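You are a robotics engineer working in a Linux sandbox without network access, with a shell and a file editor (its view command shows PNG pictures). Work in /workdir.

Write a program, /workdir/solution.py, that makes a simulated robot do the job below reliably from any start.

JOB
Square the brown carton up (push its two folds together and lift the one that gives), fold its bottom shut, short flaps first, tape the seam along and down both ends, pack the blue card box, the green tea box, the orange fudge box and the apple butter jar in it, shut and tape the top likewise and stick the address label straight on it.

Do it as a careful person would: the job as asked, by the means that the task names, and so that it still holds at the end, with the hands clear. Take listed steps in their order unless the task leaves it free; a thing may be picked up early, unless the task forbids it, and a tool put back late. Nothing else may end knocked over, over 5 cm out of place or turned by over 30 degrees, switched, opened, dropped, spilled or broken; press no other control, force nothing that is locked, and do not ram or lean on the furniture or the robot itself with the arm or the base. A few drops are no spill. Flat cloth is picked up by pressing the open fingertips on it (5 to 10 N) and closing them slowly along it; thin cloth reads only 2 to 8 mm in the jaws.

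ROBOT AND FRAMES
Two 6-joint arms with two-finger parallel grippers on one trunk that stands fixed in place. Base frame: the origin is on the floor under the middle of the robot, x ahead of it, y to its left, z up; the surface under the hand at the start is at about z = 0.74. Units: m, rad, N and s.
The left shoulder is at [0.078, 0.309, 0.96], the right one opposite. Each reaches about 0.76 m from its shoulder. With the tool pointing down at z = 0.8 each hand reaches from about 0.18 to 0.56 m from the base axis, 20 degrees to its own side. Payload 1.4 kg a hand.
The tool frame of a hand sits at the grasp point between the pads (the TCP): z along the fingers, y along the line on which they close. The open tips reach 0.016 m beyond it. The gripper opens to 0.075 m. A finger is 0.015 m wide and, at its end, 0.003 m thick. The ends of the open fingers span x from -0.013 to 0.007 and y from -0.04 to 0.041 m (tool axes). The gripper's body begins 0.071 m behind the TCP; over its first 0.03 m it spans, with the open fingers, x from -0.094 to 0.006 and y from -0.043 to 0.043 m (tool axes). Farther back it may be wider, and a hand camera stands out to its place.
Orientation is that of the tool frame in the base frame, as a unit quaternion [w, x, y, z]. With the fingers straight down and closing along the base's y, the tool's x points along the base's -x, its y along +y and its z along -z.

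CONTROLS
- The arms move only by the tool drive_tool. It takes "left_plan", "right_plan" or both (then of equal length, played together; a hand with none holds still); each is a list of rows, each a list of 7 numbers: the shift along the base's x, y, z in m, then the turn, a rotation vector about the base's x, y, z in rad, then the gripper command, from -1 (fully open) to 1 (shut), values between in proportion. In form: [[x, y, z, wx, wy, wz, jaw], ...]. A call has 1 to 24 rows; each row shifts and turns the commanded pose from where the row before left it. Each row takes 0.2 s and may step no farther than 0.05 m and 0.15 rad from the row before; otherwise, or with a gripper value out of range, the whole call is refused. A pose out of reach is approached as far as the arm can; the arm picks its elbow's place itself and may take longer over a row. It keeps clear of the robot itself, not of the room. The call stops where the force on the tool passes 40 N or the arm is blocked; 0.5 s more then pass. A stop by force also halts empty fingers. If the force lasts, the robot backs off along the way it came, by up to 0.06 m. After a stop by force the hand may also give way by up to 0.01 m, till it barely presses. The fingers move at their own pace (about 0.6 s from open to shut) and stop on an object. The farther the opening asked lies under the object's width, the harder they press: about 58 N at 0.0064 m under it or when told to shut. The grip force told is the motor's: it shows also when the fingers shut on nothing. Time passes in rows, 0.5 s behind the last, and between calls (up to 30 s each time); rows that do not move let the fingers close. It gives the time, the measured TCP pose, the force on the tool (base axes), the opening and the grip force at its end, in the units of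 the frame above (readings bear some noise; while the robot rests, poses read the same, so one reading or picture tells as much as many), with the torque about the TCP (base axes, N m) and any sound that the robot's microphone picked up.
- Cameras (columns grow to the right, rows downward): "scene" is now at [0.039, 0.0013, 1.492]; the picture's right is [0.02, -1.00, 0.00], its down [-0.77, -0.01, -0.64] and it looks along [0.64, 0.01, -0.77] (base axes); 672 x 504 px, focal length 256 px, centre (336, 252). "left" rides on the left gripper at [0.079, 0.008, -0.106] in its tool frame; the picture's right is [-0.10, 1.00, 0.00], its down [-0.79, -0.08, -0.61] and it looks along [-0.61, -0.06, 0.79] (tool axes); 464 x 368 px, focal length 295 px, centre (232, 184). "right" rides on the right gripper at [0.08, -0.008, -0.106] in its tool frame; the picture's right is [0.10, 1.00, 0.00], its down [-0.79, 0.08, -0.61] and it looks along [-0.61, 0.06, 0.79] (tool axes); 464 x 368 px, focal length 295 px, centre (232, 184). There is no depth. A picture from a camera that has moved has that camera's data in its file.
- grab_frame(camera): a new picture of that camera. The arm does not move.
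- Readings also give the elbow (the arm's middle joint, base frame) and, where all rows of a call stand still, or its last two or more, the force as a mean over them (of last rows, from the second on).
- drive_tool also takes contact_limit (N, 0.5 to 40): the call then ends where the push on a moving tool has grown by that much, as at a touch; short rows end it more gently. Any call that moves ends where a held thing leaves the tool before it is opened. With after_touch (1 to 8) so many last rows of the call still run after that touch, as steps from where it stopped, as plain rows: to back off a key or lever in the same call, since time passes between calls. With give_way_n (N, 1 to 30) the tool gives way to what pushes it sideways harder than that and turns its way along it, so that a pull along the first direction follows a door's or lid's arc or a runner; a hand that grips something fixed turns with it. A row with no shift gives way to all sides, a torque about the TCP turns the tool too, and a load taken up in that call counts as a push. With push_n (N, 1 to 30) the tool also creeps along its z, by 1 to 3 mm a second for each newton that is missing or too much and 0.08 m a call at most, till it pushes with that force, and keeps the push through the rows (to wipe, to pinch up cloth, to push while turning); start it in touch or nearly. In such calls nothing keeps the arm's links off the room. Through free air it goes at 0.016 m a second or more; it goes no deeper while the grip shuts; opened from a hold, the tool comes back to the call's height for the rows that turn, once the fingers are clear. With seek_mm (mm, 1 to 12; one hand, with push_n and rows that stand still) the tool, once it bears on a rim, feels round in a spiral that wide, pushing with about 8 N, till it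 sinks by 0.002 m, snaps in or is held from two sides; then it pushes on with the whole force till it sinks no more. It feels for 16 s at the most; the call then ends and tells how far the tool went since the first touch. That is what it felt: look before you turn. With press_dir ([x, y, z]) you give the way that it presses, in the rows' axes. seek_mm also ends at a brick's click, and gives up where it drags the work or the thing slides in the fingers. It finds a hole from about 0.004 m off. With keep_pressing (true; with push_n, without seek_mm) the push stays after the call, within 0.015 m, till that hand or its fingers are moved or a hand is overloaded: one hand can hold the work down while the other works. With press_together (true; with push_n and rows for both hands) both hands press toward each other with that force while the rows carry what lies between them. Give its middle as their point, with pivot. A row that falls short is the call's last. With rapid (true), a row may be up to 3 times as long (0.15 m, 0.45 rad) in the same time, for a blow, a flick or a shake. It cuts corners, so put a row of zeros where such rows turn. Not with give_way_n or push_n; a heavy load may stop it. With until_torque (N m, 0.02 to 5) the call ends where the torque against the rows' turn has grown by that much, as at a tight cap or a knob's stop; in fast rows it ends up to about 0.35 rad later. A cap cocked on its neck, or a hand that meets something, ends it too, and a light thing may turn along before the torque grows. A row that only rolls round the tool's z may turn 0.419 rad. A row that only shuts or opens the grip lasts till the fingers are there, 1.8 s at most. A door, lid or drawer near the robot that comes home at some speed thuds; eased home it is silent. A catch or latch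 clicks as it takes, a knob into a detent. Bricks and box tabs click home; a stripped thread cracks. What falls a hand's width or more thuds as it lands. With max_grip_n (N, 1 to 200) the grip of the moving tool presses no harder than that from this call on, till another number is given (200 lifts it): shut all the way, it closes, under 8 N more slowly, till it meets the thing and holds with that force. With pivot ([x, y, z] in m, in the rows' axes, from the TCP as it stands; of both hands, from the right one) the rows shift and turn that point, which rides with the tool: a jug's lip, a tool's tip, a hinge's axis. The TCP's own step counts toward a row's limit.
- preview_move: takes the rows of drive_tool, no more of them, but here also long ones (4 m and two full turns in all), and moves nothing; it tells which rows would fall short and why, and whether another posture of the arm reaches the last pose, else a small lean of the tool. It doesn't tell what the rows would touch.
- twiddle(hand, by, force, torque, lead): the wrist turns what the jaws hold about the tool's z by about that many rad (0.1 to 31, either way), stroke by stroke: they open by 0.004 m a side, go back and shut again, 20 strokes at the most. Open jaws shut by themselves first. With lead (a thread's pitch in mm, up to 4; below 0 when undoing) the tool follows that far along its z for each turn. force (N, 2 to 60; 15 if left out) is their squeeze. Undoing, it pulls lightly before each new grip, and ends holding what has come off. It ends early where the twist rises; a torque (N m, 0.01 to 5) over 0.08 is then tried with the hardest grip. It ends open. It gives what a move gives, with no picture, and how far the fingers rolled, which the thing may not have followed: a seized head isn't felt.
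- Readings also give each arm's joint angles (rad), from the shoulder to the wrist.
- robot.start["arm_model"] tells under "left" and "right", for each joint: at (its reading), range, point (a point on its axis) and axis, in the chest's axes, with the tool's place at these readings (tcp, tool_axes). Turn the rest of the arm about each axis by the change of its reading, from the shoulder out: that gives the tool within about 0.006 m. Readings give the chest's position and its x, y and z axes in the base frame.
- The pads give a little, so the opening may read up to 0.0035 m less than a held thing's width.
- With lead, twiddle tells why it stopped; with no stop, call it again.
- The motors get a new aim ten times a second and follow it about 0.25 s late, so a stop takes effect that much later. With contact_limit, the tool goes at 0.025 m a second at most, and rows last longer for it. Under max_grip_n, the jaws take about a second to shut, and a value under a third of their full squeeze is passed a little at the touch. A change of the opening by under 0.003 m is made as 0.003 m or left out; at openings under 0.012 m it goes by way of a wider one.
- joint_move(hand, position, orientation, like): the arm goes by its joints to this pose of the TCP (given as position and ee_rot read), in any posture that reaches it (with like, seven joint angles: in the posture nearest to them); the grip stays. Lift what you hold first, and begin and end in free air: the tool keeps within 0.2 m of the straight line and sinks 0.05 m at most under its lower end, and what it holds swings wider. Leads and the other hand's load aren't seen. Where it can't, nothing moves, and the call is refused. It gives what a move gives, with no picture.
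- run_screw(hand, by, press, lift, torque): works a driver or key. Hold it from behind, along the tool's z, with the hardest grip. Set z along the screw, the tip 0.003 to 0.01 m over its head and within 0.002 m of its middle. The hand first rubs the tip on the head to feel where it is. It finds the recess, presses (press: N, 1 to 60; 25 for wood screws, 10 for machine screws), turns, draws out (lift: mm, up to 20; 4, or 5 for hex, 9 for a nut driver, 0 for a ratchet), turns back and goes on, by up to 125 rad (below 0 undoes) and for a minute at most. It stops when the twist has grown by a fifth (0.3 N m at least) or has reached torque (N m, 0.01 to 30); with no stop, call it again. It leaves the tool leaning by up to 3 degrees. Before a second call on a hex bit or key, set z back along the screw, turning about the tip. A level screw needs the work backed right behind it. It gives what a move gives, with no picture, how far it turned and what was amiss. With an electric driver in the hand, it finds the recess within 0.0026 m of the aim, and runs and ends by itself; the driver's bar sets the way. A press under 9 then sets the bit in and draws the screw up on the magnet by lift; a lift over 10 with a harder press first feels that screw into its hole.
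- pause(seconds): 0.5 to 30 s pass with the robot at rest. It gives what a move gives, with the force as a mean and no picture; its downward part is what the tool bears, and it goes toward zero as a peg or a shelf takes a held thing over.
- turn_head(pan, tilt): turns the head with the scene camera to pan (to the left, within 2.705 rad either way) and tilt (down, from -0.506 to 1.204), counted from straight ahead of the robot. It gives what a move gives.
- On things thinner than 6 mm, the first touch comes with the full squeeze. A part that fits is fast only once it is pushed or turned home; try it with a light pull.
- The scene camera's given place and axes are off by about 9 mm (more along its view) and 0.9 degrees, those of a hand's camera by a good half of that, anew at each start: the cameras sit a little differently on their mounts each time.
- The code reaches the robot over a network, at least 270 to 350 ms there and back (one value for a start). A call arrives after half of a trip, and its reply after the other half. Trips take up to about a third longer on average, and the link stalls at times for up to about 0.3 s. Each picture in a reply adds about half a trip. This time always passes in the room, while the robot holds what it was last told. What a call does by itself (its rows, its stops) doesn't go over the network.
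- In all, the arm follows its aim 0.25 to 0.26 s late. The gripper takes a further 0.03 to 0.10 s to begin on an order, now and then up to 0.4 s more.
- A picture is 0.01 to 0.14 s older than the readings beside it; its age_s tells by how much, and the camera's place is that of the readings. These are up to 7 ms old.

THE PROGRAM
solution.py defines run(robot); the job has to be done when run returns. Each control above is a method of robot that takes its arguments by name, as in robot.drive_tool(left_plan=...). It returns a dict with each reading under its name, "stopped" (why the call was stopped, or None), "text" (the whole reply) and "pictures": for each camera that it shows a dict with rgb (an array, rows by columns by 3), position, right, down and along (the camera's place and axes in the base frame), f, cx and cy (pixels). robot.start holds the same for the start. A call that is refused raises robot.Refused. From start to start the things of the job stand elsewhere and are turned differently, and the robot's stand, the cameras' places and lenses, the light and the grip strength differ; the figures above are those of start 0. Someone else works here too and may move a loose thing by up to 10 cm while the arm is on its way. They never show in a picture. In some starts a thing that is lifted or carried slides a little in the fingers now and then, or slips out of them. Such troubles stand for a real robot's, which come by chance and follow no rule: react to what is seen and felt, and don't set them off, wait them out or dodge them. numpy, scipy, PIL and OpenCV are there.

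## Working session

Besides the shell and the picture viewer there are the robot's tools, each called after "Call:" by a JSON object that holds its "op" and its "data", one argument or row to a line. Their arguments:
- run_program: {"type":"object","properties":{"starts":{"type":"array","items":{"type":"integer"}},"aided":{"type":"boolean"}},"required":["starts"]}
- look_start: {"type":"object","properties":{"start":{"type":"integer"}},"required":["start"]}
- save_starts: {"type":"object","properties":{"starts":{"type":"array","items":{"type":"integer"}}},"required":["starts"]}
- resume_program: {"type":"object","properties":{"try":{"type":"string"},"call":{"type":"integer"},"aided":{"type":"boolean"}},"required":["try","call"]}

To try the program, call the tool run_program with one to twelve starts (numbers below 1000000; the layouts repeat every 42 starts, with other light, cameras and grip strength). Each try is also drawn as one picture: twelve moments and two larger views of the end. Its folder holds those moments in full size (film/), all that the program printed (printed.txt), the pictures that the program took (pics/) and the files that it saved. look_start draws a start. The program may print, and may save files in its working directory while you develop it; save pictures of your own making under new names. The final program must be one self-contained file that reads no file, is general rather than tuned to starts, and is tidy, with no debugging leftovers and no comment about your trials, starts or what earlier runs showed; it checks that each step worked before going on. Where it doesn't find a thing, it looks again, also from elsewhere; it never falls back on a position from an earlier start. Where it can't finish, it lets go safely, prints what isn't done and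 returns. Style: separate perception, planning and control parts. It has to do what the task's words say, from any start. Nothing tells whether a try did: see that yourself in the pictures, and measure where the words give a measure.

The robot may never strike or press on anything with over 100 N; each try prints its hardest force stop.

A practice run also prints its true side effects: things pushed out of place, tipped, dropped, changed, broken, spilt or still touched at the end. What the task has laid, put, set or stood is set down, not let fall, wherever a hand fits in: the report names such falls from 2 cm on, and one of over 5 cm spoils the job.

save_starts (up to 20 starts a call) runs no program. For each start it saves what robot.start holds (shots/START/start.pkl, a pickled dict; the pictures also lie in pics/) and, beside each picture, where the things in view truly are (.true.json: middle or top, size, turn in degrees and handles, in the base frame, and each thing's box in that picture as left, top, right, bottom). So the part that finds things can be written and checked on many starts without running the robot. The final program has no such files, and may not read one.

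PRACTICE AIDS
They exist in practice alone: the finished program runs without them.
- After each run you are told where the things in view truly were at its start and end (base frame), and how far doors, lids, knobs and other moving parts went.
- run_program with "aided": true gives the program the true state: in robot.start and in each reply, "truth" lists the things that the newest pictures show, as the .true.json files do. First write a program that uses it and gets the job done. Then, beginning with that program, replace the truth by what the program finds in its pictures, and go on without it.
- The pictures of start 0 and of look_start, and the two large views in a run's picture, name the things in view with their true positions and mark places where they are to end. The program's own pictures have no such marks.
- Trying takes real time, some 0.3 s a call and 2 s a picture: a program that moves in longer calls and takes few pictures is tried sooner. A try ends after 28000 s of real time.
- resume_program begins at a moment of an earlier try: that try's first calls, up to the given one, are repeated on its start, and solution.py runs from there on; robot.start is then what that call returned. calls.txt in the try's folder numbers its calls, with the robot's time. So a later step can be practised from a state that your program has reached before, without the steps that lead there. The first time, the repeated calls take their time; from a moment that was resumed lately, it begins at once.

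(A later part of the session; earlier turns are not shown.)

```bash
cd /workdir && cat > t_cal3.py <<'E'
from dv import *
from core import *
D=pickle.load(open('/tmp/tips.pkl','rb'))
def grav(a,q):
    tcp,R,P,A=a.chain(q); M=[(1.5,(P[:,1]+P[:,2])/2,2),(1.0,(P[:,2]+P[:,3])/2,3),(.45,P[:,4],4),(.35,P[:,4]+R@V(0,0,.03),5),(.7,tcp+R@V(-.03,0,-.09),6)]
    return np.stack([sum(np.cross(A[:,j],c-P[:,j])[:,2]*-9.81*m for m,c,n in M if j<n) for j in range(6)],1)
B=[]
for i,(n,(cam,true,S)) in enumerate(D.items()):
    for k,a in enumerate(ARMS):
        q=np.array([s[1] for s in S if s[0]==a.name]); B.append((i,k,a,true,q,np.array([s[2] for s in S if s[0]==a.name]),grav(a,q)))
N=len(D)
for mode in('off','flex','play','both','scale','tip'):
    def res(z,show=False):
        r=[]; g=z[-21:]
        for i,k,a,true,q,u,t in B:
            d=z[18*i:18*i+18]; dq=d[6+6*k:12+6*k]+g[:6]*t*(mode in('flex','both'))+g[6:12]*np.tanh(t/.03)*(mode in('play','both','tip'))+g[12:18]*(q-V(0,0,1.57,0,1.57,0))*(mode=='scale')
            p,R=a.chain(q+dq)[:2]; r+=list(((true.adjusted(d).project(p+R@(TIP+g[18:]*(mode=='tip')*.1))-u)/.6).ravel())
        if show: print(mode,'rms',np.std(r)*.6,'\n   off sd',np.degrees(z[:-21].reshape(-1,18)[:,6:].reshape(-1,6).std(0)),'mean',np.degrees(z[:-21].reshape(-1,18)[:,6:].reshape(-1,6).mean(0)),'g',np.degrees(g[:18]).round(2).tolist(),g[18:]*100)
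        return np.r_[r,(z[:-21].reshape(-1,18)/np.r_[.002,.002,.004,.002,.002,.002,np.radians([.7,.7,1,2,2,2]*2)]).ravel(),g/.05]
    s=least_squares(res,np.zeros(18*N+21),max_nfev=6); res(s.x,True); print('   cost',s.cost)
E
time python t_cal3.py
```

```text
off rms 0.849264865271593 
   off sd [1.  0.5 0.5 1.9 1.3 2.6] mean [-0.4  1.1 -0.   0.3 -0.2  0.1] g [0.0, 0.0, 0.0, 0.0, 0.0, 0.0, 0.0, 0.0, 0.0, 0.0, 0.0, 0.0, 0.0, 0.0, 0.0, 0.0, 0.0, 0.0] [0. 0. 0.]
   cost 358.1915265397205
flex rms 0.7659893044138882 
   off sd [1.  0.5 0.5 1.9 1.3 2.3] mean [-0.3  0.  -0.5 -0.1 -0.1  0.1] g [-0.0, 0.06, 0.1, 0.74, 0.4, -2.49, 0.0, 0.0, 0.0, 0.0, 0.0, 0.0, 0.0, 0.0, 0.0, 0.0, 0.0, 0.0] [0. 0. 0.]
   cost 299.84297976843027
play rms 0.8147876133351023 
   off sd [1.  0.5 0.6 1.9 1.3 2.5] mean [-0.3  0.   0.  -0.3 -0.1 -0.4] g [-0.0, -0.0, 0.0, -0.0, -0.0, 0.0, -0.0, 1.21, 0.04, 0.74, 0.15, -1.04, 0.0, 0.0, 0.0, 0.0, 0.0, 0.0] [0. 0. 0.]
   cost 320.85804295261477
both rms 0.7629162529502336 
   off sd [1.  0.5 0.6 2.  1.3 2.2] mean [-0.3  0.  -0.  -0.5 -0.  -0.3] g [0.0, 0.06, 0.17, 0.57, 0.48, 0.03, -0.0, 0.09, -0.78, 0.37, 0.05, -1.37, 0.0, 0.0, 0.0, 0.0, 0.0, 0.0] [0. 0. 0.]
   cost 290.9204026941753
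scale rms 0.7725084579539621 
   off sd [1.  0.5 0.6 2.1 1.3 2.5] mean [-0.4  0.1  0.4  1.1 -0.  -0. ] g [0.0, -0.0, -0.0, -0.0, -0.0, -0.0, -0.0, -0.0, 0.0, 0.0, 0.0, 0.0, 0.15, 0.22, -0.41, -0.88, -0.1, 1.42] [0. 0. 0.]
   cost 305.0778554769684
tip rms 0.8002759213412073 
   off sd [1.  0.5 0.6 1.9 1.3 2.4] mean [-0.2  0.   0.  -0.3  0.1 -0.6] g [-0.0, 0.0, 0.0, 0.0, 0.0, -0.0, -0.0, 1.11, 0.06, 0.79, 0.0, -1.7, 0.0, -0.0, 0.0, -0.0, -0.0, 0.0] [-0.5 -0.1 -0.8]
   cost 315.3125598420435
real	0m7.638s
user	0m10.319s
sys	0m0.056s
```

```bash
cd /workdir && cat > t_cal3.py <<'E'
from dv import *
from core import *
D=pickle.load(open('/tmp/tips.pkl','rb'))
def grav(a,q):
    tcp,R,P,A=a.chain(q); M=[(1.5,(P[:,1]+P[:,2])/2,2),(1.0,(P[:,2]+P[:,3])/2,3),(.45,P[:,4],4),(.35,P[:,4]+R@V(0,0,.03),5),(.7,tcp+R@V(-.03,0,-.09),6)]
    return np.stack([sum(np.cross(A[:,j],c-P[:,j])[:,2]*-9.81*m for m,c,n in M if j<n) for j in range(6)],1)
# linear gaussian model; evidence of each hypothesis
B=[]
for n,(cam,true,S) in D.items():
    calls=pickle.load(open(f'runs/056_start{n}/calls.pkl','rb')); rows=[]
    for k,a in enumerate(ARMS):
        q=np.array([s[1] for s in S if s[0]==a.name]); u=np.array([s[2] for s in S if s[0]==a.name])
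        Q=np.array([joints(c[2],a) for c in calls if a.name+'_position' in c[2]]); dr=[]
        for x in q: i=np.argmax(length(Q-x)<1e-6); dr.append(np.sign(x-Q[i-1]))
        f=lambda d,dq,dt=NIL:(lambda p,R:true.adjusted(d).project(p+R@(TIP+dt)))(*a.chain(q+dq)[:2]); u0=f(np.zeros(6),0)
        Jc=np.stack([(f(e*1e-5,0)-u0)/1e-5 for e in np.eye(6)],-1); Jq=np.stack([(f(np.zeros(6),e*1e-5)-u0)/1e-5 for e in np.eye(6)],-1); Jt=np.stack([(f(np.zeros(6),0,e*1e-5)-u0)/1e-5 for e in np.eye(3)],-1)
        for j in range(len(q)): B.append((n,k,q[j],u[j]-u0[j],Jc[j],Jq[j]*np.pi/180,Jt[j],grav(a,q)[j],dr[j]))
n,k,q,y,Jc,Jq,Jt,t,dr=[np.array(x) for x in zip(*B)]; y=y.ravel(); two=lambda m:np.kron(m,np.ones((2,2)))
st=two(n[:,None]==n); arm=st*two(k[:,None]==k); own=two(np.eye(len(n)))
def G(J,w=1): J=(J*(w[:,None] if np.ndim(w) else w)).reshape(len(y),-1); return J@J.T
K={'noise':np.eye(len(y))*.25}
for j in range(6):
    J=Jq[:,:,j:j+1]; K['off%d'%j]=G(J)*arm; K['white%d'%j]=G(J)*own*.1; K['dir%d'%j]=G(J,dr[:,j:j+1])*.1; K['scale%d'%j]=G(J)*arm*two(np.cos(q[:,None,j]-q[:,j]))*.3
    if j: K['flex%d'%j]=G(J,t[:,j:j+1]/t[:,j].std())*.1; K['play%d'%j]=G(J,np.tanh(t[:,j:j+1]/.03))*.1;  K['playS%d'%j]=G(J,np.tanh(t[:,j:j+1]/.03))*.1*arm
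K['tip']=G(Jt*.001); K['tipS']=G(Jt*.001)*arm; K['focal']=G(Jc[:,:,2:3]*.005)*st
K0=G(Jc*V(.002,.002,.004,.002,.002,.002))*st; names=list(K); Ks=np.array([K[a] for a in names]); w=np.ones(len(names))
for it in range(300):
    C=K0+np.tensordot(w,Ks,1); Ci=np.linalg.inv(C); al=Ci@y
    w=w*np.sqrt(np.einsum('i,kij,j->k',al,Ks,al)/np.einsum('ij,kij->k',Ci,Ks))
print('nll',.5*y@al+.5*np.linalg.slogdet(C)[1],'LOO',np.std(al/np.diag(Ci)))
for a,x,Kk in zip(names,w,Ks):
    s=np.sqrt(x*np.diag(Kk).mean())
    if s>.15: print(a,'w^.5=%.2f'%np.sqrt(x),'px %.2f'%s,end='; ')
E
time python t_cal3.py
```

```text
nll 217.65488614833544 LOO 1.2847292613267043
noise w^.5=1.55 px 0.78; dir0 w^.5=0.23 px 0.18; scale0 w^.5=1.62 px 2.21; white1 w^.5=0.97 px 0.44; flex1 w^.5=0.61 px 0.75; off2 w^.5=0.16 px 0.36; scale2 w^.5=0.59 px 0.72; off3 w^.5=1.67 px 1.79; scale3 w^.5=0.30 px 0.18; flex3 w^.5=1.63 px 0.73; play3 w^.5=1.18 px 0.39; off4 w^.5=1.19 px 1.17; white4 w^.5=0.75 px 0.23; off5 w^.5=2.35 px 0.55; scale5 w^.5=1.80 px 0.23; playS5 w^.5=4.42 px 0.25; tip w^.5=0.78 px 0.41; focal w^.5=1.15 px 0.96; 
real	0m1.417s
user	0m2.541s
sys	0m0.040s
```

```bash
cd /workdir && python - <<'E'
s=open('t_cal3.py').read()
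s=s.replace("    if j: K['flex","    for f in(2,3,5,9): K['sin%d_%d'%(f,j)]=G(J)*arm*two(np.cos(f*(q[:,None,j]-q[:,j])))*.2\n    if j: K['flex")
s=s.replace("K['tip']=","K['root']=G(Jc[:,:,:3]*.003)*arm; K['rootrot']=G(Jc[:,:,3:]*.003)*arm; K['camrot']=G(Jc[:,:,3:]*.003)*st; K['camxy']=G(Jc[:,:,:2]*.003)*st; K['tip']=")
s+='''
r=(al/np.diag(Ci)*0+w[0]*.25*al).reshape(-1,2); print()
for m in np.unique(n): print(m,*r[n==m].round(1))
'''
open('t_cal4.py','w').write(s)
E
python t_cal4.py
```

```text
nll 151.55352434458342 LOO 0.6483247050975354
noise w^.5=0.46 px 0.23; off0 w^.5=0.23 px 0.56; white0 w^.5=0.25 px 0.20; sin3_0 w^.5=0.24 px 0.27; sin9_0 w^.5=0.24 px 0.27; off1 w^.5=0.13 px 0.18; dir1 w^.5=0.47 px 0.21; flex1 w^.5=0.58 px 0.72; play2 w^.5=0.97 px 0.68; off3 w^.5=2.17 px 2.32; dir3 w^.5=0.47 px 0.16; play3 w^.5=1.26 px 0.42; off4 w^.5=1.12 px 1.10; flex4 w^.5=1.05 px 0.37; off5 w^.5=2.67 px 0.62; scale5 w^.5=1.37 px 0.18; root w^.5=2.02 px 3.19; rootrot w^.5=1.94 px 2.02; camrot w^.5=1.46 px 1.52; focal w^.5=1.05 px 0.87; 
12 [-0.1  0.1] [ 0.2 -0.1] [ 0. -0.] [-0.1  0.2] [-0.  0.] [ 0.1 -0. ] [ 0.1 -0.1] [-0.2  0. ] [0. 0.] [ 0. -0.] [ 0.1 -0.1] [-0.  -0.1] [-0.1  0. ] [-0.1  0.1]
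17 [ 0.  -0.1] [ 0.2 -0.1] [-0.1 -0. ] [ 0.2 -0.1] [-0.   0.1] [-0.1 -0.1] [-0.  0.] [-0.1  0.2] [-0.   0.1] [0.  0.1] [-0. -0.] [0.  0.1] [-0.1 -0.1] [ 0.2 -0. ] [-0.1  0. ] [-0.  -0.1]
22 [-0. -0.] [-0.2  0.1] [-0.   0.1] [ 0.1 -0. ] [0.2 0.1] [-0.1 -0. ] [ 0.2 -0.2] [-0.  -0.1] [ 0. -0.] [-0.1 -0. ] [0. 0.] [-0.1 -0.2] [0. 0.] [0.1 0. ] [0.  0.1] [-0.1  0. ]
29 [ 0.  -0.1] [0. 0.] [-0.1  0.1] [0.1 0. ] [-0.1 -0.1] [ 0.1 -0.1] [-0.2  0.1] [ 0.1 -0. ] [ 0. -0.] [-0.1 -0. ] [0.1 0.1] [ 0.2 -0. ] [-0.1 -0.1] [-0.1  0. ] [-0.   0.1]
32 [ 0.1 -0.1] [ 0.2 -0.1] [-0.2  0.1] [-0.1  0. ] [-0.1  0.1] [-0.1 -0.1] [0.2 0. ] [-0. -0.] [0.1 0.1] [0.1 0.3] [-0.2 -0.3] [-0.   0.1] [-0. -0.] [0.  0.1] [ 0.1 -0.1] [ 0.  -0.1]
36 [-0.1  0.1] [-0.1  0. ] [ 0.1 -0. ] [-0.  0.] [0.1 0. ] [-0.  -0.1] [0. 0.] [-0.  -0.1] [ 0. -0.] [-0.1 -0. ] [0.  0.1] [-0.1  0.1] [0.1 0. ] [0. 0.] [ 0.  -0.1] [-0.  -0.1]
```

```bash
cd /workdir && python - <<'E'
s=open('t_cal3.py').read()
s=s.replace("Jt[j],grav(a,q)[j],dr[j]))","Jt[j],grav(a,q)[j],dr[j],np.c_[(Jb:=-Jc[j][:,:3]@true.axes.T),Jb@np.cross(np.eye(3),(lambda p,R:p+R@TIP)(*a.chain(q[j])[:2])-a.root).T]))").replace("t,dr=[","t,dr,Jr=[")
s=s.replace("K['tip']=","""for j in range(6): K['root%d'%j]=G(Jr[:,:,j:j+1]*(.001 if j<3 else np.pi/180))*arm; K['both%d'%j]=G(Jr[:,:,j:j+1]*(.001 if j<3 else np.pi/180))*st
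K['camrot']=G(Jc[:,:,3:]*.003)*st; K['tip']=""")
s+='''
print()
for j in range(1,6):
    for nm,f in(('flex',t[:,j]),('play',np.tanh(t[:,j]/.03))):
        h=(Jq[:,:,j]*f[:,None]).ravel(); C2=C-w[names.index('flex%d'%j)]*K['flex%d'%j]-w[names.index('play%d'%j)]*K['play%d'%j]; Ci=np.linalg.inv(C2); print(nm,j,'%.2f +- %.2f'%(h@Ci@y/(h@Ci@h),(h@Ci@h)**-.5),'t %.2f sd %.2f'%(t[:,j].mean(),t[:,j].std()))
'''
open('t_cal4.py','w').write(s)
E
python t_cal4.py
```

```text
nll 145.2231912179996 LOO 0.6460667982010285
noise w^.5=0.53 px 0.27; off0 w^.5=0.21 px 0.53; white0 w^.5=0.46 px 0.36; dir0 w^.5=0.22 px 0.17; scale0 w^.5=0.27 px 0.37; flex1 w^.5=0.27 px 0.33; play2 w^.5=1.01 px 0.71; off3 w^.5=2.16 px 2.31; dir3 w^.5=0.49 px 0.16; scale3 w^.5=0.41 px 0.24; play3 w^.5=1.20 px 0.40; off4 w^.5=1.07 px 1.05; flex4 w^.5=1.09 px 0.39; off5 w^.5=2.64 px 0.62; scale5 w^.5=1.25 px 0.16; root0 w^.5=10.14 px 3.23; both0 w^.5=2.64 px 0.84; root1 w^.5=3.09 px 1.09; root2 w^.5=3.18 px 0.71; root3 w^.5=0.61 px 0.69; root5 w^.5=0.21 px 0.53; both5 w^.5=0.23 px 0.56; tip w^.5=0.36 px 0.19; 
flex 1 0.03 +- 0.01 t 6.52 sd 3.56
play 1 0.26 +- 0.10 t 6.52 sd 3.56
flex 2 0.06 +- 0.02 t 4.94 sd 0.82
play 2 0.34 +- 0.12 t 4.94 sd 0.82
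flex 3 0.33 +- 0.10 t 0.70 sd 0.73
play 3 0.39 +- 0.07 t 0.70 sd 0.73
flex 4 1.40 +- 0.26 t 0.18 sd 0.25
play 4 0.28 +- 0.08 t 0.18 sd 0.25
flex 5 3.19 +- 5.52 t -0.02 sd 0.06
play 5 0.02 +- 0.39 t -0.02 sd 0.06
```

```bash
cd /workdir && cat >> t_cal4.py <<'E'
Ci=np.linalg.inv(C); A=al.reshape(-1,2)
for m in np.unique(n):
  for kk in(0,1):
    i=(n==m)&(k==kk); print(m,kk,'root',np.array([w[names.index('root%d'%j)]*(Jr[i,:,j]*(.001 if j<3 else np.pi/180)*A[i]).sum() for j in range(6)]),'off',np.array([w[names.index('off%d'%j)]*(Jq[i,:,j]*A[i]).sum() for j in range(6)]))
E
python t_cal4.py | tail -12
```

```text
12 0 root [ 6.4  1.4 -0.9  0.5 -0.  -0.1] off [ 0.1  0.  -0.   0.5  1.   0.6]
12 1 root [-14.5   2.3   3.4  -0.5  -0.   -0. ] off [-0.   0.  -0.  -3.3  0.1  2.9]
17 0 root [ 7.7 -0.7 -0.7  0.6 -0.   0. ] off [-0.  -0.  -0.   1.  -1.  -3.7]
17 1 root [-9.2 -1.1  0.9  0.3 -0.   0.1] off [ 0.1 -0.  -0.  -2.9 -0.1 -3.8]
22 0 root [11.3 -0.8  0.1  1.2 -0.  -0.1] off [0.1 0.  0.  2.8 0.6 0.5]
22 1 root [ 0.9  1.1 -0.3  0.1  0.   0.1] off [ 0.1  0.  -0.   0.7  0.9 -0.5]
29 0 root [ 8.   2.7 -0.4  0.7 -0.   0.1] off [-0.1  0.   0.   1.2 -0.6  2.7]
29 1 root [-5.7 -3.1  0.6  0.  -0.  -0.1] off [-0.1 -0.   0.  -1.8 -2.2 -1.6]
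32 0 root [ 5.6  3.9 -2.7  0.5 -0.   0.1] off [-0.1 -0.   0.   1.4 -0.3  3.9]
32 1 root [-7.6 -2.9  2.1 -0.3 -0.  -0.1] off [-0.1 -0.  -0.  -2.5 -1.1  2.5]
36 0 root [11.  -0.6  2.3  0.8 -0.  -0.2] off [ 0.2 -0.   0.   1.9  1.7  0.1]
36 1 root [16.2 -5.1 -5.4 -0.2  0.   0. ] off [ 0.   0.   0.   3.1 -0.8  3. ]
```

```bash
cd /workdir && cat > t_cal5.py <<'E'
s=open('t_cal4.py').read(); exec(s[:s.index('K0=')])
K0=G(Jc*V(.002,.002,.004,.002,.002,.002))*st; KK=K
for ref in('home','start'):
    K={a:b for a,b in KK.items() if not a.startswith(('scale','playS','dir','white1','white2','white5','flex5','play5'))}
    Jref=[]
    for nn,kk in zip(n,k):
        a=ARMS[kk]; q0=a.solve(V(.35,.3*a.side,.95),DOWN)[0] if ref=='home' else joints(pickle.load(open(f'shots/{nn}/start.pkl','rb')),a)
        Jref.append(a.jacobian(q0,NIL).T*np.pi/180)
    Jx=Jq-Jr[:,:,:3]@np.array(Jref)
    for j in range(6): K['comp%d'%j]=G(Jx[:,:,j:j+1])*arm
    names=list(K); Ks=np.array([K[a] for a in names]); w=np.ones(len(names))
    for it in range(300):
        C=K0+np.tensordot(w,Ks,1); Ci=np.linalg.inv(C); al=Ci@y; w=w*np.sqrt(np.einsum('i,kij,j->k',al,Ks,al)/np.einsum('ij,kij->k',Ci,Ks))
    print(ref,'nll',.5*y@al+.5*np.linalg.slogdet(C)[1],'LOO',np.std(al/np.diag(Ci)))
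    print(*['%s %.2f (%.2f);'%(a,np.sqrt(x),np.sqrt(x*np.diag(Kk).mean())) for a,x,Kk in zip(names,w,Ks) if x*np.diag(Kk).mean()>.02])
E
python t_cal5.py
```

```text
home nll 124.69771656120918 LOO 0.7437234313816311
noise 0.82 (0.41); white0 0.44 (0.34); flex1 0.65 (0.79); play2 1.04 (0.73); flex3 0.69 (0.31); flex4 0.62 (0.22); off5 0.68 (0.16); root0 1.50 (0.48); root2 1.78 (0.40); both3 0.23 (0.26); both4 0.70 (0.78); tip 0.45 (0.24); focal 0.40 (0.33); comp0 0.36 (0.61); comp3 2.32 (2.45); comp4 1.06 (1.14); comp5 2.55 (0.80);
start nll 135.72057130344996 LOO 0.7584884983893878
noise 0.91 (0.46); white0 0.32 (0.25); flex1 0.19 (0.23); play2 0.28 (0.19); flex3 0.93 (0.41); play3 0.47 (0.16); off4 0.81 (0.80); flex4 0.75 (0.27); root0 1.94 (0.62); root1 2.21 (0.78); both1 3.61 (1.27); root2 2.32 (0.52); root3 0.41 (0.46); both3 0.17 (0.20); both5 0.27 (0.67); focal 0.66 (0.55); comp0 0.31 (0.61); comp3 2.26 (3.00); comp4 0.81 (0.87); comp5 2.68 (0.84);
```

```bash
cd /workdir && cat > t_cal6.py <<'E'
s=open('t_cal4.py').read(); exec(s[:s.index('K0=')])
from scipy.optimize import minimize
K0=G(Jc*V(.002,.002,.004,.002,.002,.002))*st
R=np.array([ARMS[kk].chain(qq)[1] for kk,qq in zip(k,q)]); sg=1-2.*k
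def model(z,F,show=False):
    Jref=np.array([a.jacobian(a.solve(V(z[0]/10,(.3+z[1]/10)*a.side,.95),Ry(-z[2]*10)@DOWN)[0],NIL).T*np.pi/180 for a in ARMS])[k]
    Jx=Jq-Jr[:,:,:3]@Jref; e=np.exp(z[3:])
    C=K0+np.eye(len(y))*e[0]**2+G(Jx*V(e[1],e[2],e[2],e[3],e[4],e[5]))*arm+G(Jr[:,:,:3]*.001*e[6])*arm+G(Jq[:,:,:1])*own*e[7]**2+G(Jr[:,:,3:5]*np.pi/180*.3)*st
    Ci=np.linalg.inv(C); H=np.stack([f.ravel() for f in F],1); b=np.linalg.solve(H.T@Ci@H,H.T@Ci@y); r=y-H@b; al=Ci@r
    nll=.5*r@al+.5*np.linalg.slogdet(C)[1]
    if show: print('nll %.1f LOO %.2f'%(nll,np.std(al/np.diag(Ci))),'ref',z[:3],'sd',e.round(2).tolist(),'\n    b',b.round(2).tolist(),'+-',np.sqrt(np.diag(np.linalg.inv(H.T@Ci@H))).round(2).tolist())
    return nll
c=lambda j,f=1:Jq[:,:,j]*(f[:,None] if np.ndim(f) else f); pl=np.tanh(t/.03)
for nm,F in(('z',[Jr[:,:,2]*.001,Jr[:,:,0]*.001]),('const',[c(1),c(2),c(3)]),('const+sway',[c(1),c(2),c(3),c(4,pl[:,4])]),('play',[c(1,pl[:,1]),c(2),c(3,pl[:,3]),c(4,pl[:,4])]),('flex',[c(j,t[:,j]) for j in(1,2,3,4)]),('flex+tip',[c(j,t[:,j]) for j in(1,2,3,4)]+[Jt[:,:,j]*.001 for j in range(3)]),('flex+z',[c(j,t[:,j]) for j in(1,2,3,4)]+[Jr[:,:,2]*.001,Jr[:,:,0]*.001])):
    z=minimize(model,np.r_[3.5,0,0,np.log([.4,.35,.1,2.3,1,2.5,1.5,.1])],args=(F,),method='L-BFGS-B',bounds=[(2,5),(-2,2),(-2,4)]+[(-4,2)]*8,options=dict(maxiter=25)).x; print(nm,end=' '); model(z,F,True)
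E
OMP_NUM_THREADS=1 python t_cal6.py
```

```text
z nll 140.9 LOO 0.90 ref [ 5.   0.2 -0.3] sd [0.64, 0.38, 0.21, 2.38, 1.01, 2.58, 1.62, 0.02] 
    b [-5.83, 2.32] +- [1.75, 1.32]
const nll 136.0 LOO 0.87 ref [ 3.9  0.3 -0.4] sd [0.63, 0.32, 0.02, 2.48, 0.99, 2.59, 1.38, 0.05] 
    b [0.59, 0.21, -0.54] +- [0.14, 0.12, 0.31]
const+sway nll 130.3 LOO 0.84 ref [ 3.2  0.2 -0.5] sd [0.61, 0.33, 0.02, 2.48, 1.03, 2.75, 1.14, 0.02] 
    b [0.64, 0.35, -0.63, 0.26] +- [0.13, 0.12, 0.3, 0.07]
play nll 130.5 LOO 0.82 ref [ 4.   0.  -0.5] sd [0.57, 0.36, 0.02, 2.32, 1.03, 2.69, 1.49, 0.04] 
    b [0.58, 0.24, 0.21, 0.26] +- [0.13, 0.11, 0.1, 0.07]
flex nll 119.2 LOO 0.76 ref [ 3.2  0.2 -0.5] sd [0.47, 0.35, 0.02, 2.29, 1.06, 2.66, 1.21, 0.11] 
    b [0.04, 0.03, 0.41, 1.09] +- [0.01, 0.02, 0.1, 0.24]
flex+tip nll 117.1 LOO 0.75 ref [ 3.3  0.2 -0.5] sd [0.45, 0.34, 0.02, 2.29, 1.06, 2.63, 1.12, 0.13] 
    b [0.04, 0.05, 0.29, 0.73, -0.29, -0.07, -0.54] +- [0.01, 0.02, 0.11, 0.29, 0.21, 0.53, 0.37]
flex+z nll 117.1 LOO 0.76 ref [ 3.3  0.1 -0.5] sd [0.46, 0.35, 0.02, 2.29, 1.06, 2.65, 1.25, 0.12] 
    b [0.04, 0.04, 0.41, 1.06, -2.39, 2.58] +- [0.01, 0.03, 0.1, 0.24, 1.8, 1.38]
```

```bash
cd /workdir && python - <<'E'
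s=open('src/20_robot.py').read()
a=s.index('class Arm:'); b=s.index('    def chain(')
s=s[:a]+'''class Arm:
    """Kinematics and bulk of one arm; every method also takes stacks of poses.

    Joints are told as the motors read them. The links stand otherwise, by their sag and by errors
    (of each joint's zero, then of the arm's place) that are found by calibration.
    """

    LOW = V(-2.583, -1.536, 0.035, -1.536, 0.035, -2.059)
    HIGH = V(3.019, 2.059, 3.054, 1.536, 3.107, 2.059)
    STIFFNESS = V(80, 80, 80, 10, 10, 10)
    FLEX = V(0, 0.0007, 0.0007, 0.007, 0.017, 0)
    UPPER, FORE, CRANK, LINK = 0.264, np.hypot(0.245, 0.06), np.arctan2(0.06, 0.245), 0.074
    WRIST_TO_TCP = V(0.0439, 0, 0.1663)
    PARKED = V(-1.5, -0.4, 1.95, 0.9, np.pi / 2, 0)

    def __init__(self, name, side):
        self.name, self.side = name, side
        self.root = V(0.06, 0.3 * side, 0.96)
        self.errors = np.zeros(9)

    def sag(self, joints):
        _, lift, bend, nod, sway, _ = np.moveaxis(joints, -1, 0)
        pitch = lift + bend + nod - np.pi / 2
        at_nod = np.cos(pitch) * (1.09 + 0.62 * np.sin(sway))
        at_bend = at_nod + 4.9 * np.sin(lift + bend - self.CRANK)
        return self.FLEX * np.stack([0 * lift, at_bend + 8.4 * np.sin(lift), at_bend, at_nod,
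                                     0.62 * np.cos(sway) * np.sin(pitch), 0 * lift], -1)

    def chain(self, joints, errors=None):
        """TCP, tool axes, and a point on and the direction of each joint's axis."""
        errors = self.errors if errors is None else errors
        tcp, turn, points, axes = self.ideal(joints + errors[:6] + self.sag(joints))
        return tcp + errors[6:], turn, points + errors[6:], axes

'''+s[b:].replace('''    def chain(self, joints):
        """TCP, tool axes, and a point on and the direction of each joint's axis."""''','''    def ideal(self, joints):
        """The chain as the robot reckons it."""''',1)
s=s.replace("wrist = tcp - turn @ self.WRIST_TO_TCP - self.root\n","wrist = tcp - turn @ self.WRIST_TO_TCP - self.root - self.errors[6:]\n")
s=s.replace("        margin = np.minimum(joints - self.LOW","        joints = joints - self.errors[:6] - self.sag(joints)\n        margin = np.minimum(joints - self.LOW")
open('src/20_robot.py','w').write(s)
s=open('src/40_perception.py').read()
a=s.index('class Calibration:')
s=s[:a]+'''class Calibration:
    """Errors of the scene camera's mount and of the arms, from fingertips seen in pictures.

    The unknowns are of unit spread. With the tool straight down in front of its shoulder, an arm's
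    TCP is nearly where it is read, whatever the errors of its joints.
    """

    MOUNT = np.r_[0.006, 0.006, 0.009, np.radians([0.6] * 3)]
    ZEROS = np.radians([0.4, 0.15, 0.15, 2.4, 1.2, 2.7])
    PLACE, NOISE = 0.0015, 0.55

    def __init__(self):
        self.unknowns, self.covariance = np.zeros(24), np.eye(24)
        self.sightings = []
        self.levers = {}
        for arm in ARMS:
            arm.errors = np.zeros(9)
            self.levers[arm] = arm.jacobian(arm.solve(V(0.33, 0.3 * arm.side, 0.95), DOWN)[0], NIL)

    def camera(self, camera, unknowns=None):
        return camera.adjusted(self.MOUNT * (self.unknowns if unknowns is None else unknowns)[:6])

    def errors(self, arm, unknowns):
        own = unknowns[6:15] if arm is LEFT else unknowns[15:]
        zeros = self.ZEROS * own[:6]
        return np.r_[zeros, self.PLACE * own[6:] - zeros @ self.levers[arm]]

    def pixel(self, unknowns, camera, arm, joints):
        tcp, turn = arm.chain(joints, self.errors(arm, unknowns))[:2]
        return self.camera(camera, unknowns).project(tcp + turn @ TIP)

    def doubt(self, *sighting):
        """Covariance of the pixel at which a fingertip should be seen."""
        centre = self.pixel(self.unknowns, *sighting)
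        slopes = np.stack([self.pixel(self.unknowns + step, *sighting) - centre
                           for step in 0.01 * np.eye(24)], -1) / 0.01
        return slopes @ self.covariance @ np.swapaxes(slopes, -1, -2) + self.NOISE ** 2 * np.eye(2)

    def add(self, pixel, *sighting):
        self.sightings.append((pixel, sighting))

        def residuals(unknowns):
            misses = np.ravel([self.pixel(unknowns, *seen) - at for at, seen in self.sightings])
            return np.r_[unknowns, 2.5 * np.arcsinh(misses / self.NOISE / 2.5)]
        solution = least_squares(residuals, self.unknowns)
        self.unknowns, self.covariance = solution.x, np.linalg.inv(solution.jac.T @ solution.jac)
        for arm in ARMS:
            arm.errors = self.errors(arm, self.unknowns)


'''
open('src/40_perception.py','w').write(s)
s=open('src/70_control.py').read()
s=s.replace('''    def __init__(self, robot, calibration):
        self.robot, self.calibration = robot, calibration
''','''    def __init__(self, robot):
        self.robot = robot
''').replace('''    def readings(self, arm):
        return np.array(self.reading[f'{arm.name}_joint angles'])[[0, 1, 3, 4, 5, 6]]

    def joints(self, arm):
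        return self.readings(arm) + self.calibration.offsets(arm)
''','''    def joints(self, arm):
        return np.array(self.reading[f'{arm.name}_joint angles'])[[0, 1, 3, 4, 5, 6]]
''').replace(" - self.calibration.offsets(arm)","").replace("tcp, turns = arm.chain(joints.clip(","tcp, turns = arm.ideal(joints.clip(")
open('src/70_control.py','w').write(s)
E
python build.py; cat > t_cal.py <<'E'
from dv import *
from core import *
import sys
for n,L in logs(sys.argv[1]):
    C=Calibration(); cam=Camera.of(L[0]['pic']); v=View(cam,L[0]['pic']['rgb']); out=[]; T={}
    for e in L: T.update(e['T'])
    for a in ARMS:
      for e in L[1:]:
        q=joints(e,a)
        if length(q-Arm.PARKED)<.2: continue
        cam=Camera.of(e['pic']); w=View(C.camera(cam),e['pic']['rgb']); s=(cam,a,q); P=Frame(*a.chain(q)[:2])
        u=find_fingertip(w,v,P,int(3.5*np.sqrt(C.doubt(*s).diagonal().max()))+2); ex=C.pixel(C.unknowns,*s)
        out.append('-' if u is None else '%.1f'%length(u-ex))
        if u is not None: C.add(u,*s)
    r=np.array([C.pixel(C.unknowns,*s)-u for u,s in C.sightings]); v=View(C.camera(Camera.of(L[0]['pic'])),L[0]['pic']['rgb']); E=[]
    for g in GOODS:
        t=T[g.name]['centre']; f=find_good(v,g,lambda p:length(p-t)<.05); E+=[f.x-t[0],f.y-t[1]]
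    print(n,*out,'rms %.2f'%r.std(),np.array(E)*1000,abs(C.unknowns).max().round(1))
E
python t_cal.py 056
```

```text
12 6.4 2.0 3.7 0.4 0.7 1.2 1.0 1.2 9.0 2.4 - 1.4 1.5 0.6 - 0.8 rms 0.34 [-4.2  0.6 -3.7 -1.  -5.1 -2.5 -6.4 -1.2] 1.5
17 4.0 5.6 3.9 1.8 1.0 0.9 0.4 1.1 8.9 2.0 0.8 0.4 1.8 0.3 0.4 1.6 rms 0.36 [-2.3  0.3 -2.9 -0.3 -1.6 -1.3 -6.  -3.5] 1.4
22 7.3 8.2 2.1 1.3 1.4 0.4 1.7 0.8 2.2 4.0 0.2 0.6 0.6 0.8 0.6 0.4 rms 0.36 [-1.2 -0.9 -0.7 -2.8  0.8 -2.4 -3.5 -2.3] 1.3
29 9.4 1.5 1.3 1.2 0.4 1.4 1.0 0.4 4.8 5.5 2.9 1.5 - 0.8 0.6 0.8 rms 0.35 [-1.1 -0.4 -1.5 -0.8 -2.  -1.3 -4.3 -1.9] 1.8
32 5.6 3.5 1.0 1.8 1.6 1.1 1.4 0.4 8.5 3.8 2.4 1.6 1.3 1.1 1.8 0.4 rms 0.50 [-2.  -1.  -2.8 -1.  -1.9 -2.3 -5.6 -2.9] 1.2
36 5.1 10.0 8.2 2.4 0.8 0.4 1.2 0.6 8.7 4.3 1.2 2.4 0.7 1.6 0.4 0.4 rms 0.33 [-3.6  0.1 -4.4 -0.8 -3.4 -0.8 -5.3 -0.3] 2.7
```

```bash
cd /workdir && sed -i 's/FLEX = V(0, 0.0007, 0.0007,/FLEX = V(0, 0.0008, 0.0009,/' src/20_robot.py && python build.py && cat > t_lay.py <<'E'
from dv import *
from core import *
import json
LAY={}
for n in range(42):
    S=pickle.load(open(f'shots/{n}/start.pkl','rb')); p=S['pictures']['scene']; v=View(Camera.of(p),p['rgb'])
    T={t['name']:t for f in glob.glob(f'shots/{n}/pics/*.true.json') for t in json.load(open(f))['things']}
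    v.hidden|=v.mask([PLATFORM.corners()],2)
    for a in ARMS: v.hide(*a.balls(joints(S,a),.075)); c,r=a.balls(joints(S,a)); v.hide(c[-10:],r[-10:]*1.4)
    tb=find_table(v); lf=find_leaflet(v,tb)
    if 'leaflet' in T: t=T['leaflet']; c=V(*t['centre'])-Rz(t['yaw']+90)@V(.082,0,0); lf=Leaflet(c[0],c[1],t['yaw']+90)
    if 'red tape gun' in T: t=T['red tape gun']; c=V(*t['centre'])+Rz(t['yaw'])@V(.1405,-.0495,0); gun=Gun(c[0],c[1],t['yaw'])
    else: gun=find_gun(v,lambda p:tb.inset(p)>0 and p[1]<-.3)
    t=T['address label']; c=V(*t['centre'])+Rz(t['yaw']+90)@V(.026,0,0); fd=Feeder(c[0],c[1],t['yaw']+90)
    I=T['brown carton inside']; yaw=I['yaw']+90; c=V(*I['top'])+Rz(yaw)@V(.045,0,0); ct=Carton(c[0],c[1],yaw)
    G=[replace(g,x=T[g.name]['centre'][0],y=T[g.name]['centre'][1],yaw=T[g.name]['yaw']) for g in GOODS]
    f=lambda t:'   -   -   -' if t is None else '%3.0f %3.0f %3.0f'%(t.x*100,t.y*100,t.yaw)
    print('%2d T'%n,f(tb),'|L',f(lf),'*' if 'leaflet' in T else ' ','|F',f(fd),'|G',f(gun),'*' if 'red tape gun' in T else ' ','|C',f(ct))
    LAY[n]=[None if t is None else (t.x,t.y,t.yaw) for t in(tb,lf,fd,gun,ct,*G)]
pickle.dump(LAY,open('layouts.pkl','wb'))
E
python t_lay.py
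```

```text
 0 T  31 -25  -0 |L  75 -29  -4   |F  74   3  -8 |G    -   -   -   |C  49 -22  -7
 1 T  19 -22   2 |L  60 -22  -1   |F  54  14   0 |G    -   -   -   |C  37 -12   0
 2 T  25 -19   1 |L  64 -20  -5   |F  69  11 -32 |G    -   -   -   |C  47 -14  -7
 3 T  23 -25   1 |L  68 -26   1   |F  62   5 -30 |G    -   -   -   |C  48 -19  11
 4 T  26 -21  -1 |L  69 -27  -1   |F  65   7   6 |G    -   -   -   |C  47 -14  12
 5 T  29 -15   0 |L  76 -20  -0   |F  65  13 -22 |G    -   -   -   |C  44 -12 -17
 6 T  20 -30   0 |L  60 -25 -11   |F  49   1   0 |G  57 -65   9   |C  42 -27  -8Traceback (most recent call last):
  File "/workdir/t_lay.py", line 10, in <module>
    tb=find_table(v); lf=find_leaflet(v,tb)
                         ~~~~~~~~~~~~^^^^^^
  File "/workdir/core.py", line 664, in find_leaflet
    evidence = np.where(view.mask(table.hulls(), 1), 0, 2 * filled(view.pale() * (view.light > 0.65)) - 1)
                                  ^^^^^^^^^^^
AttributeError: 'NoneType' object has no attribute 'hulls'
```

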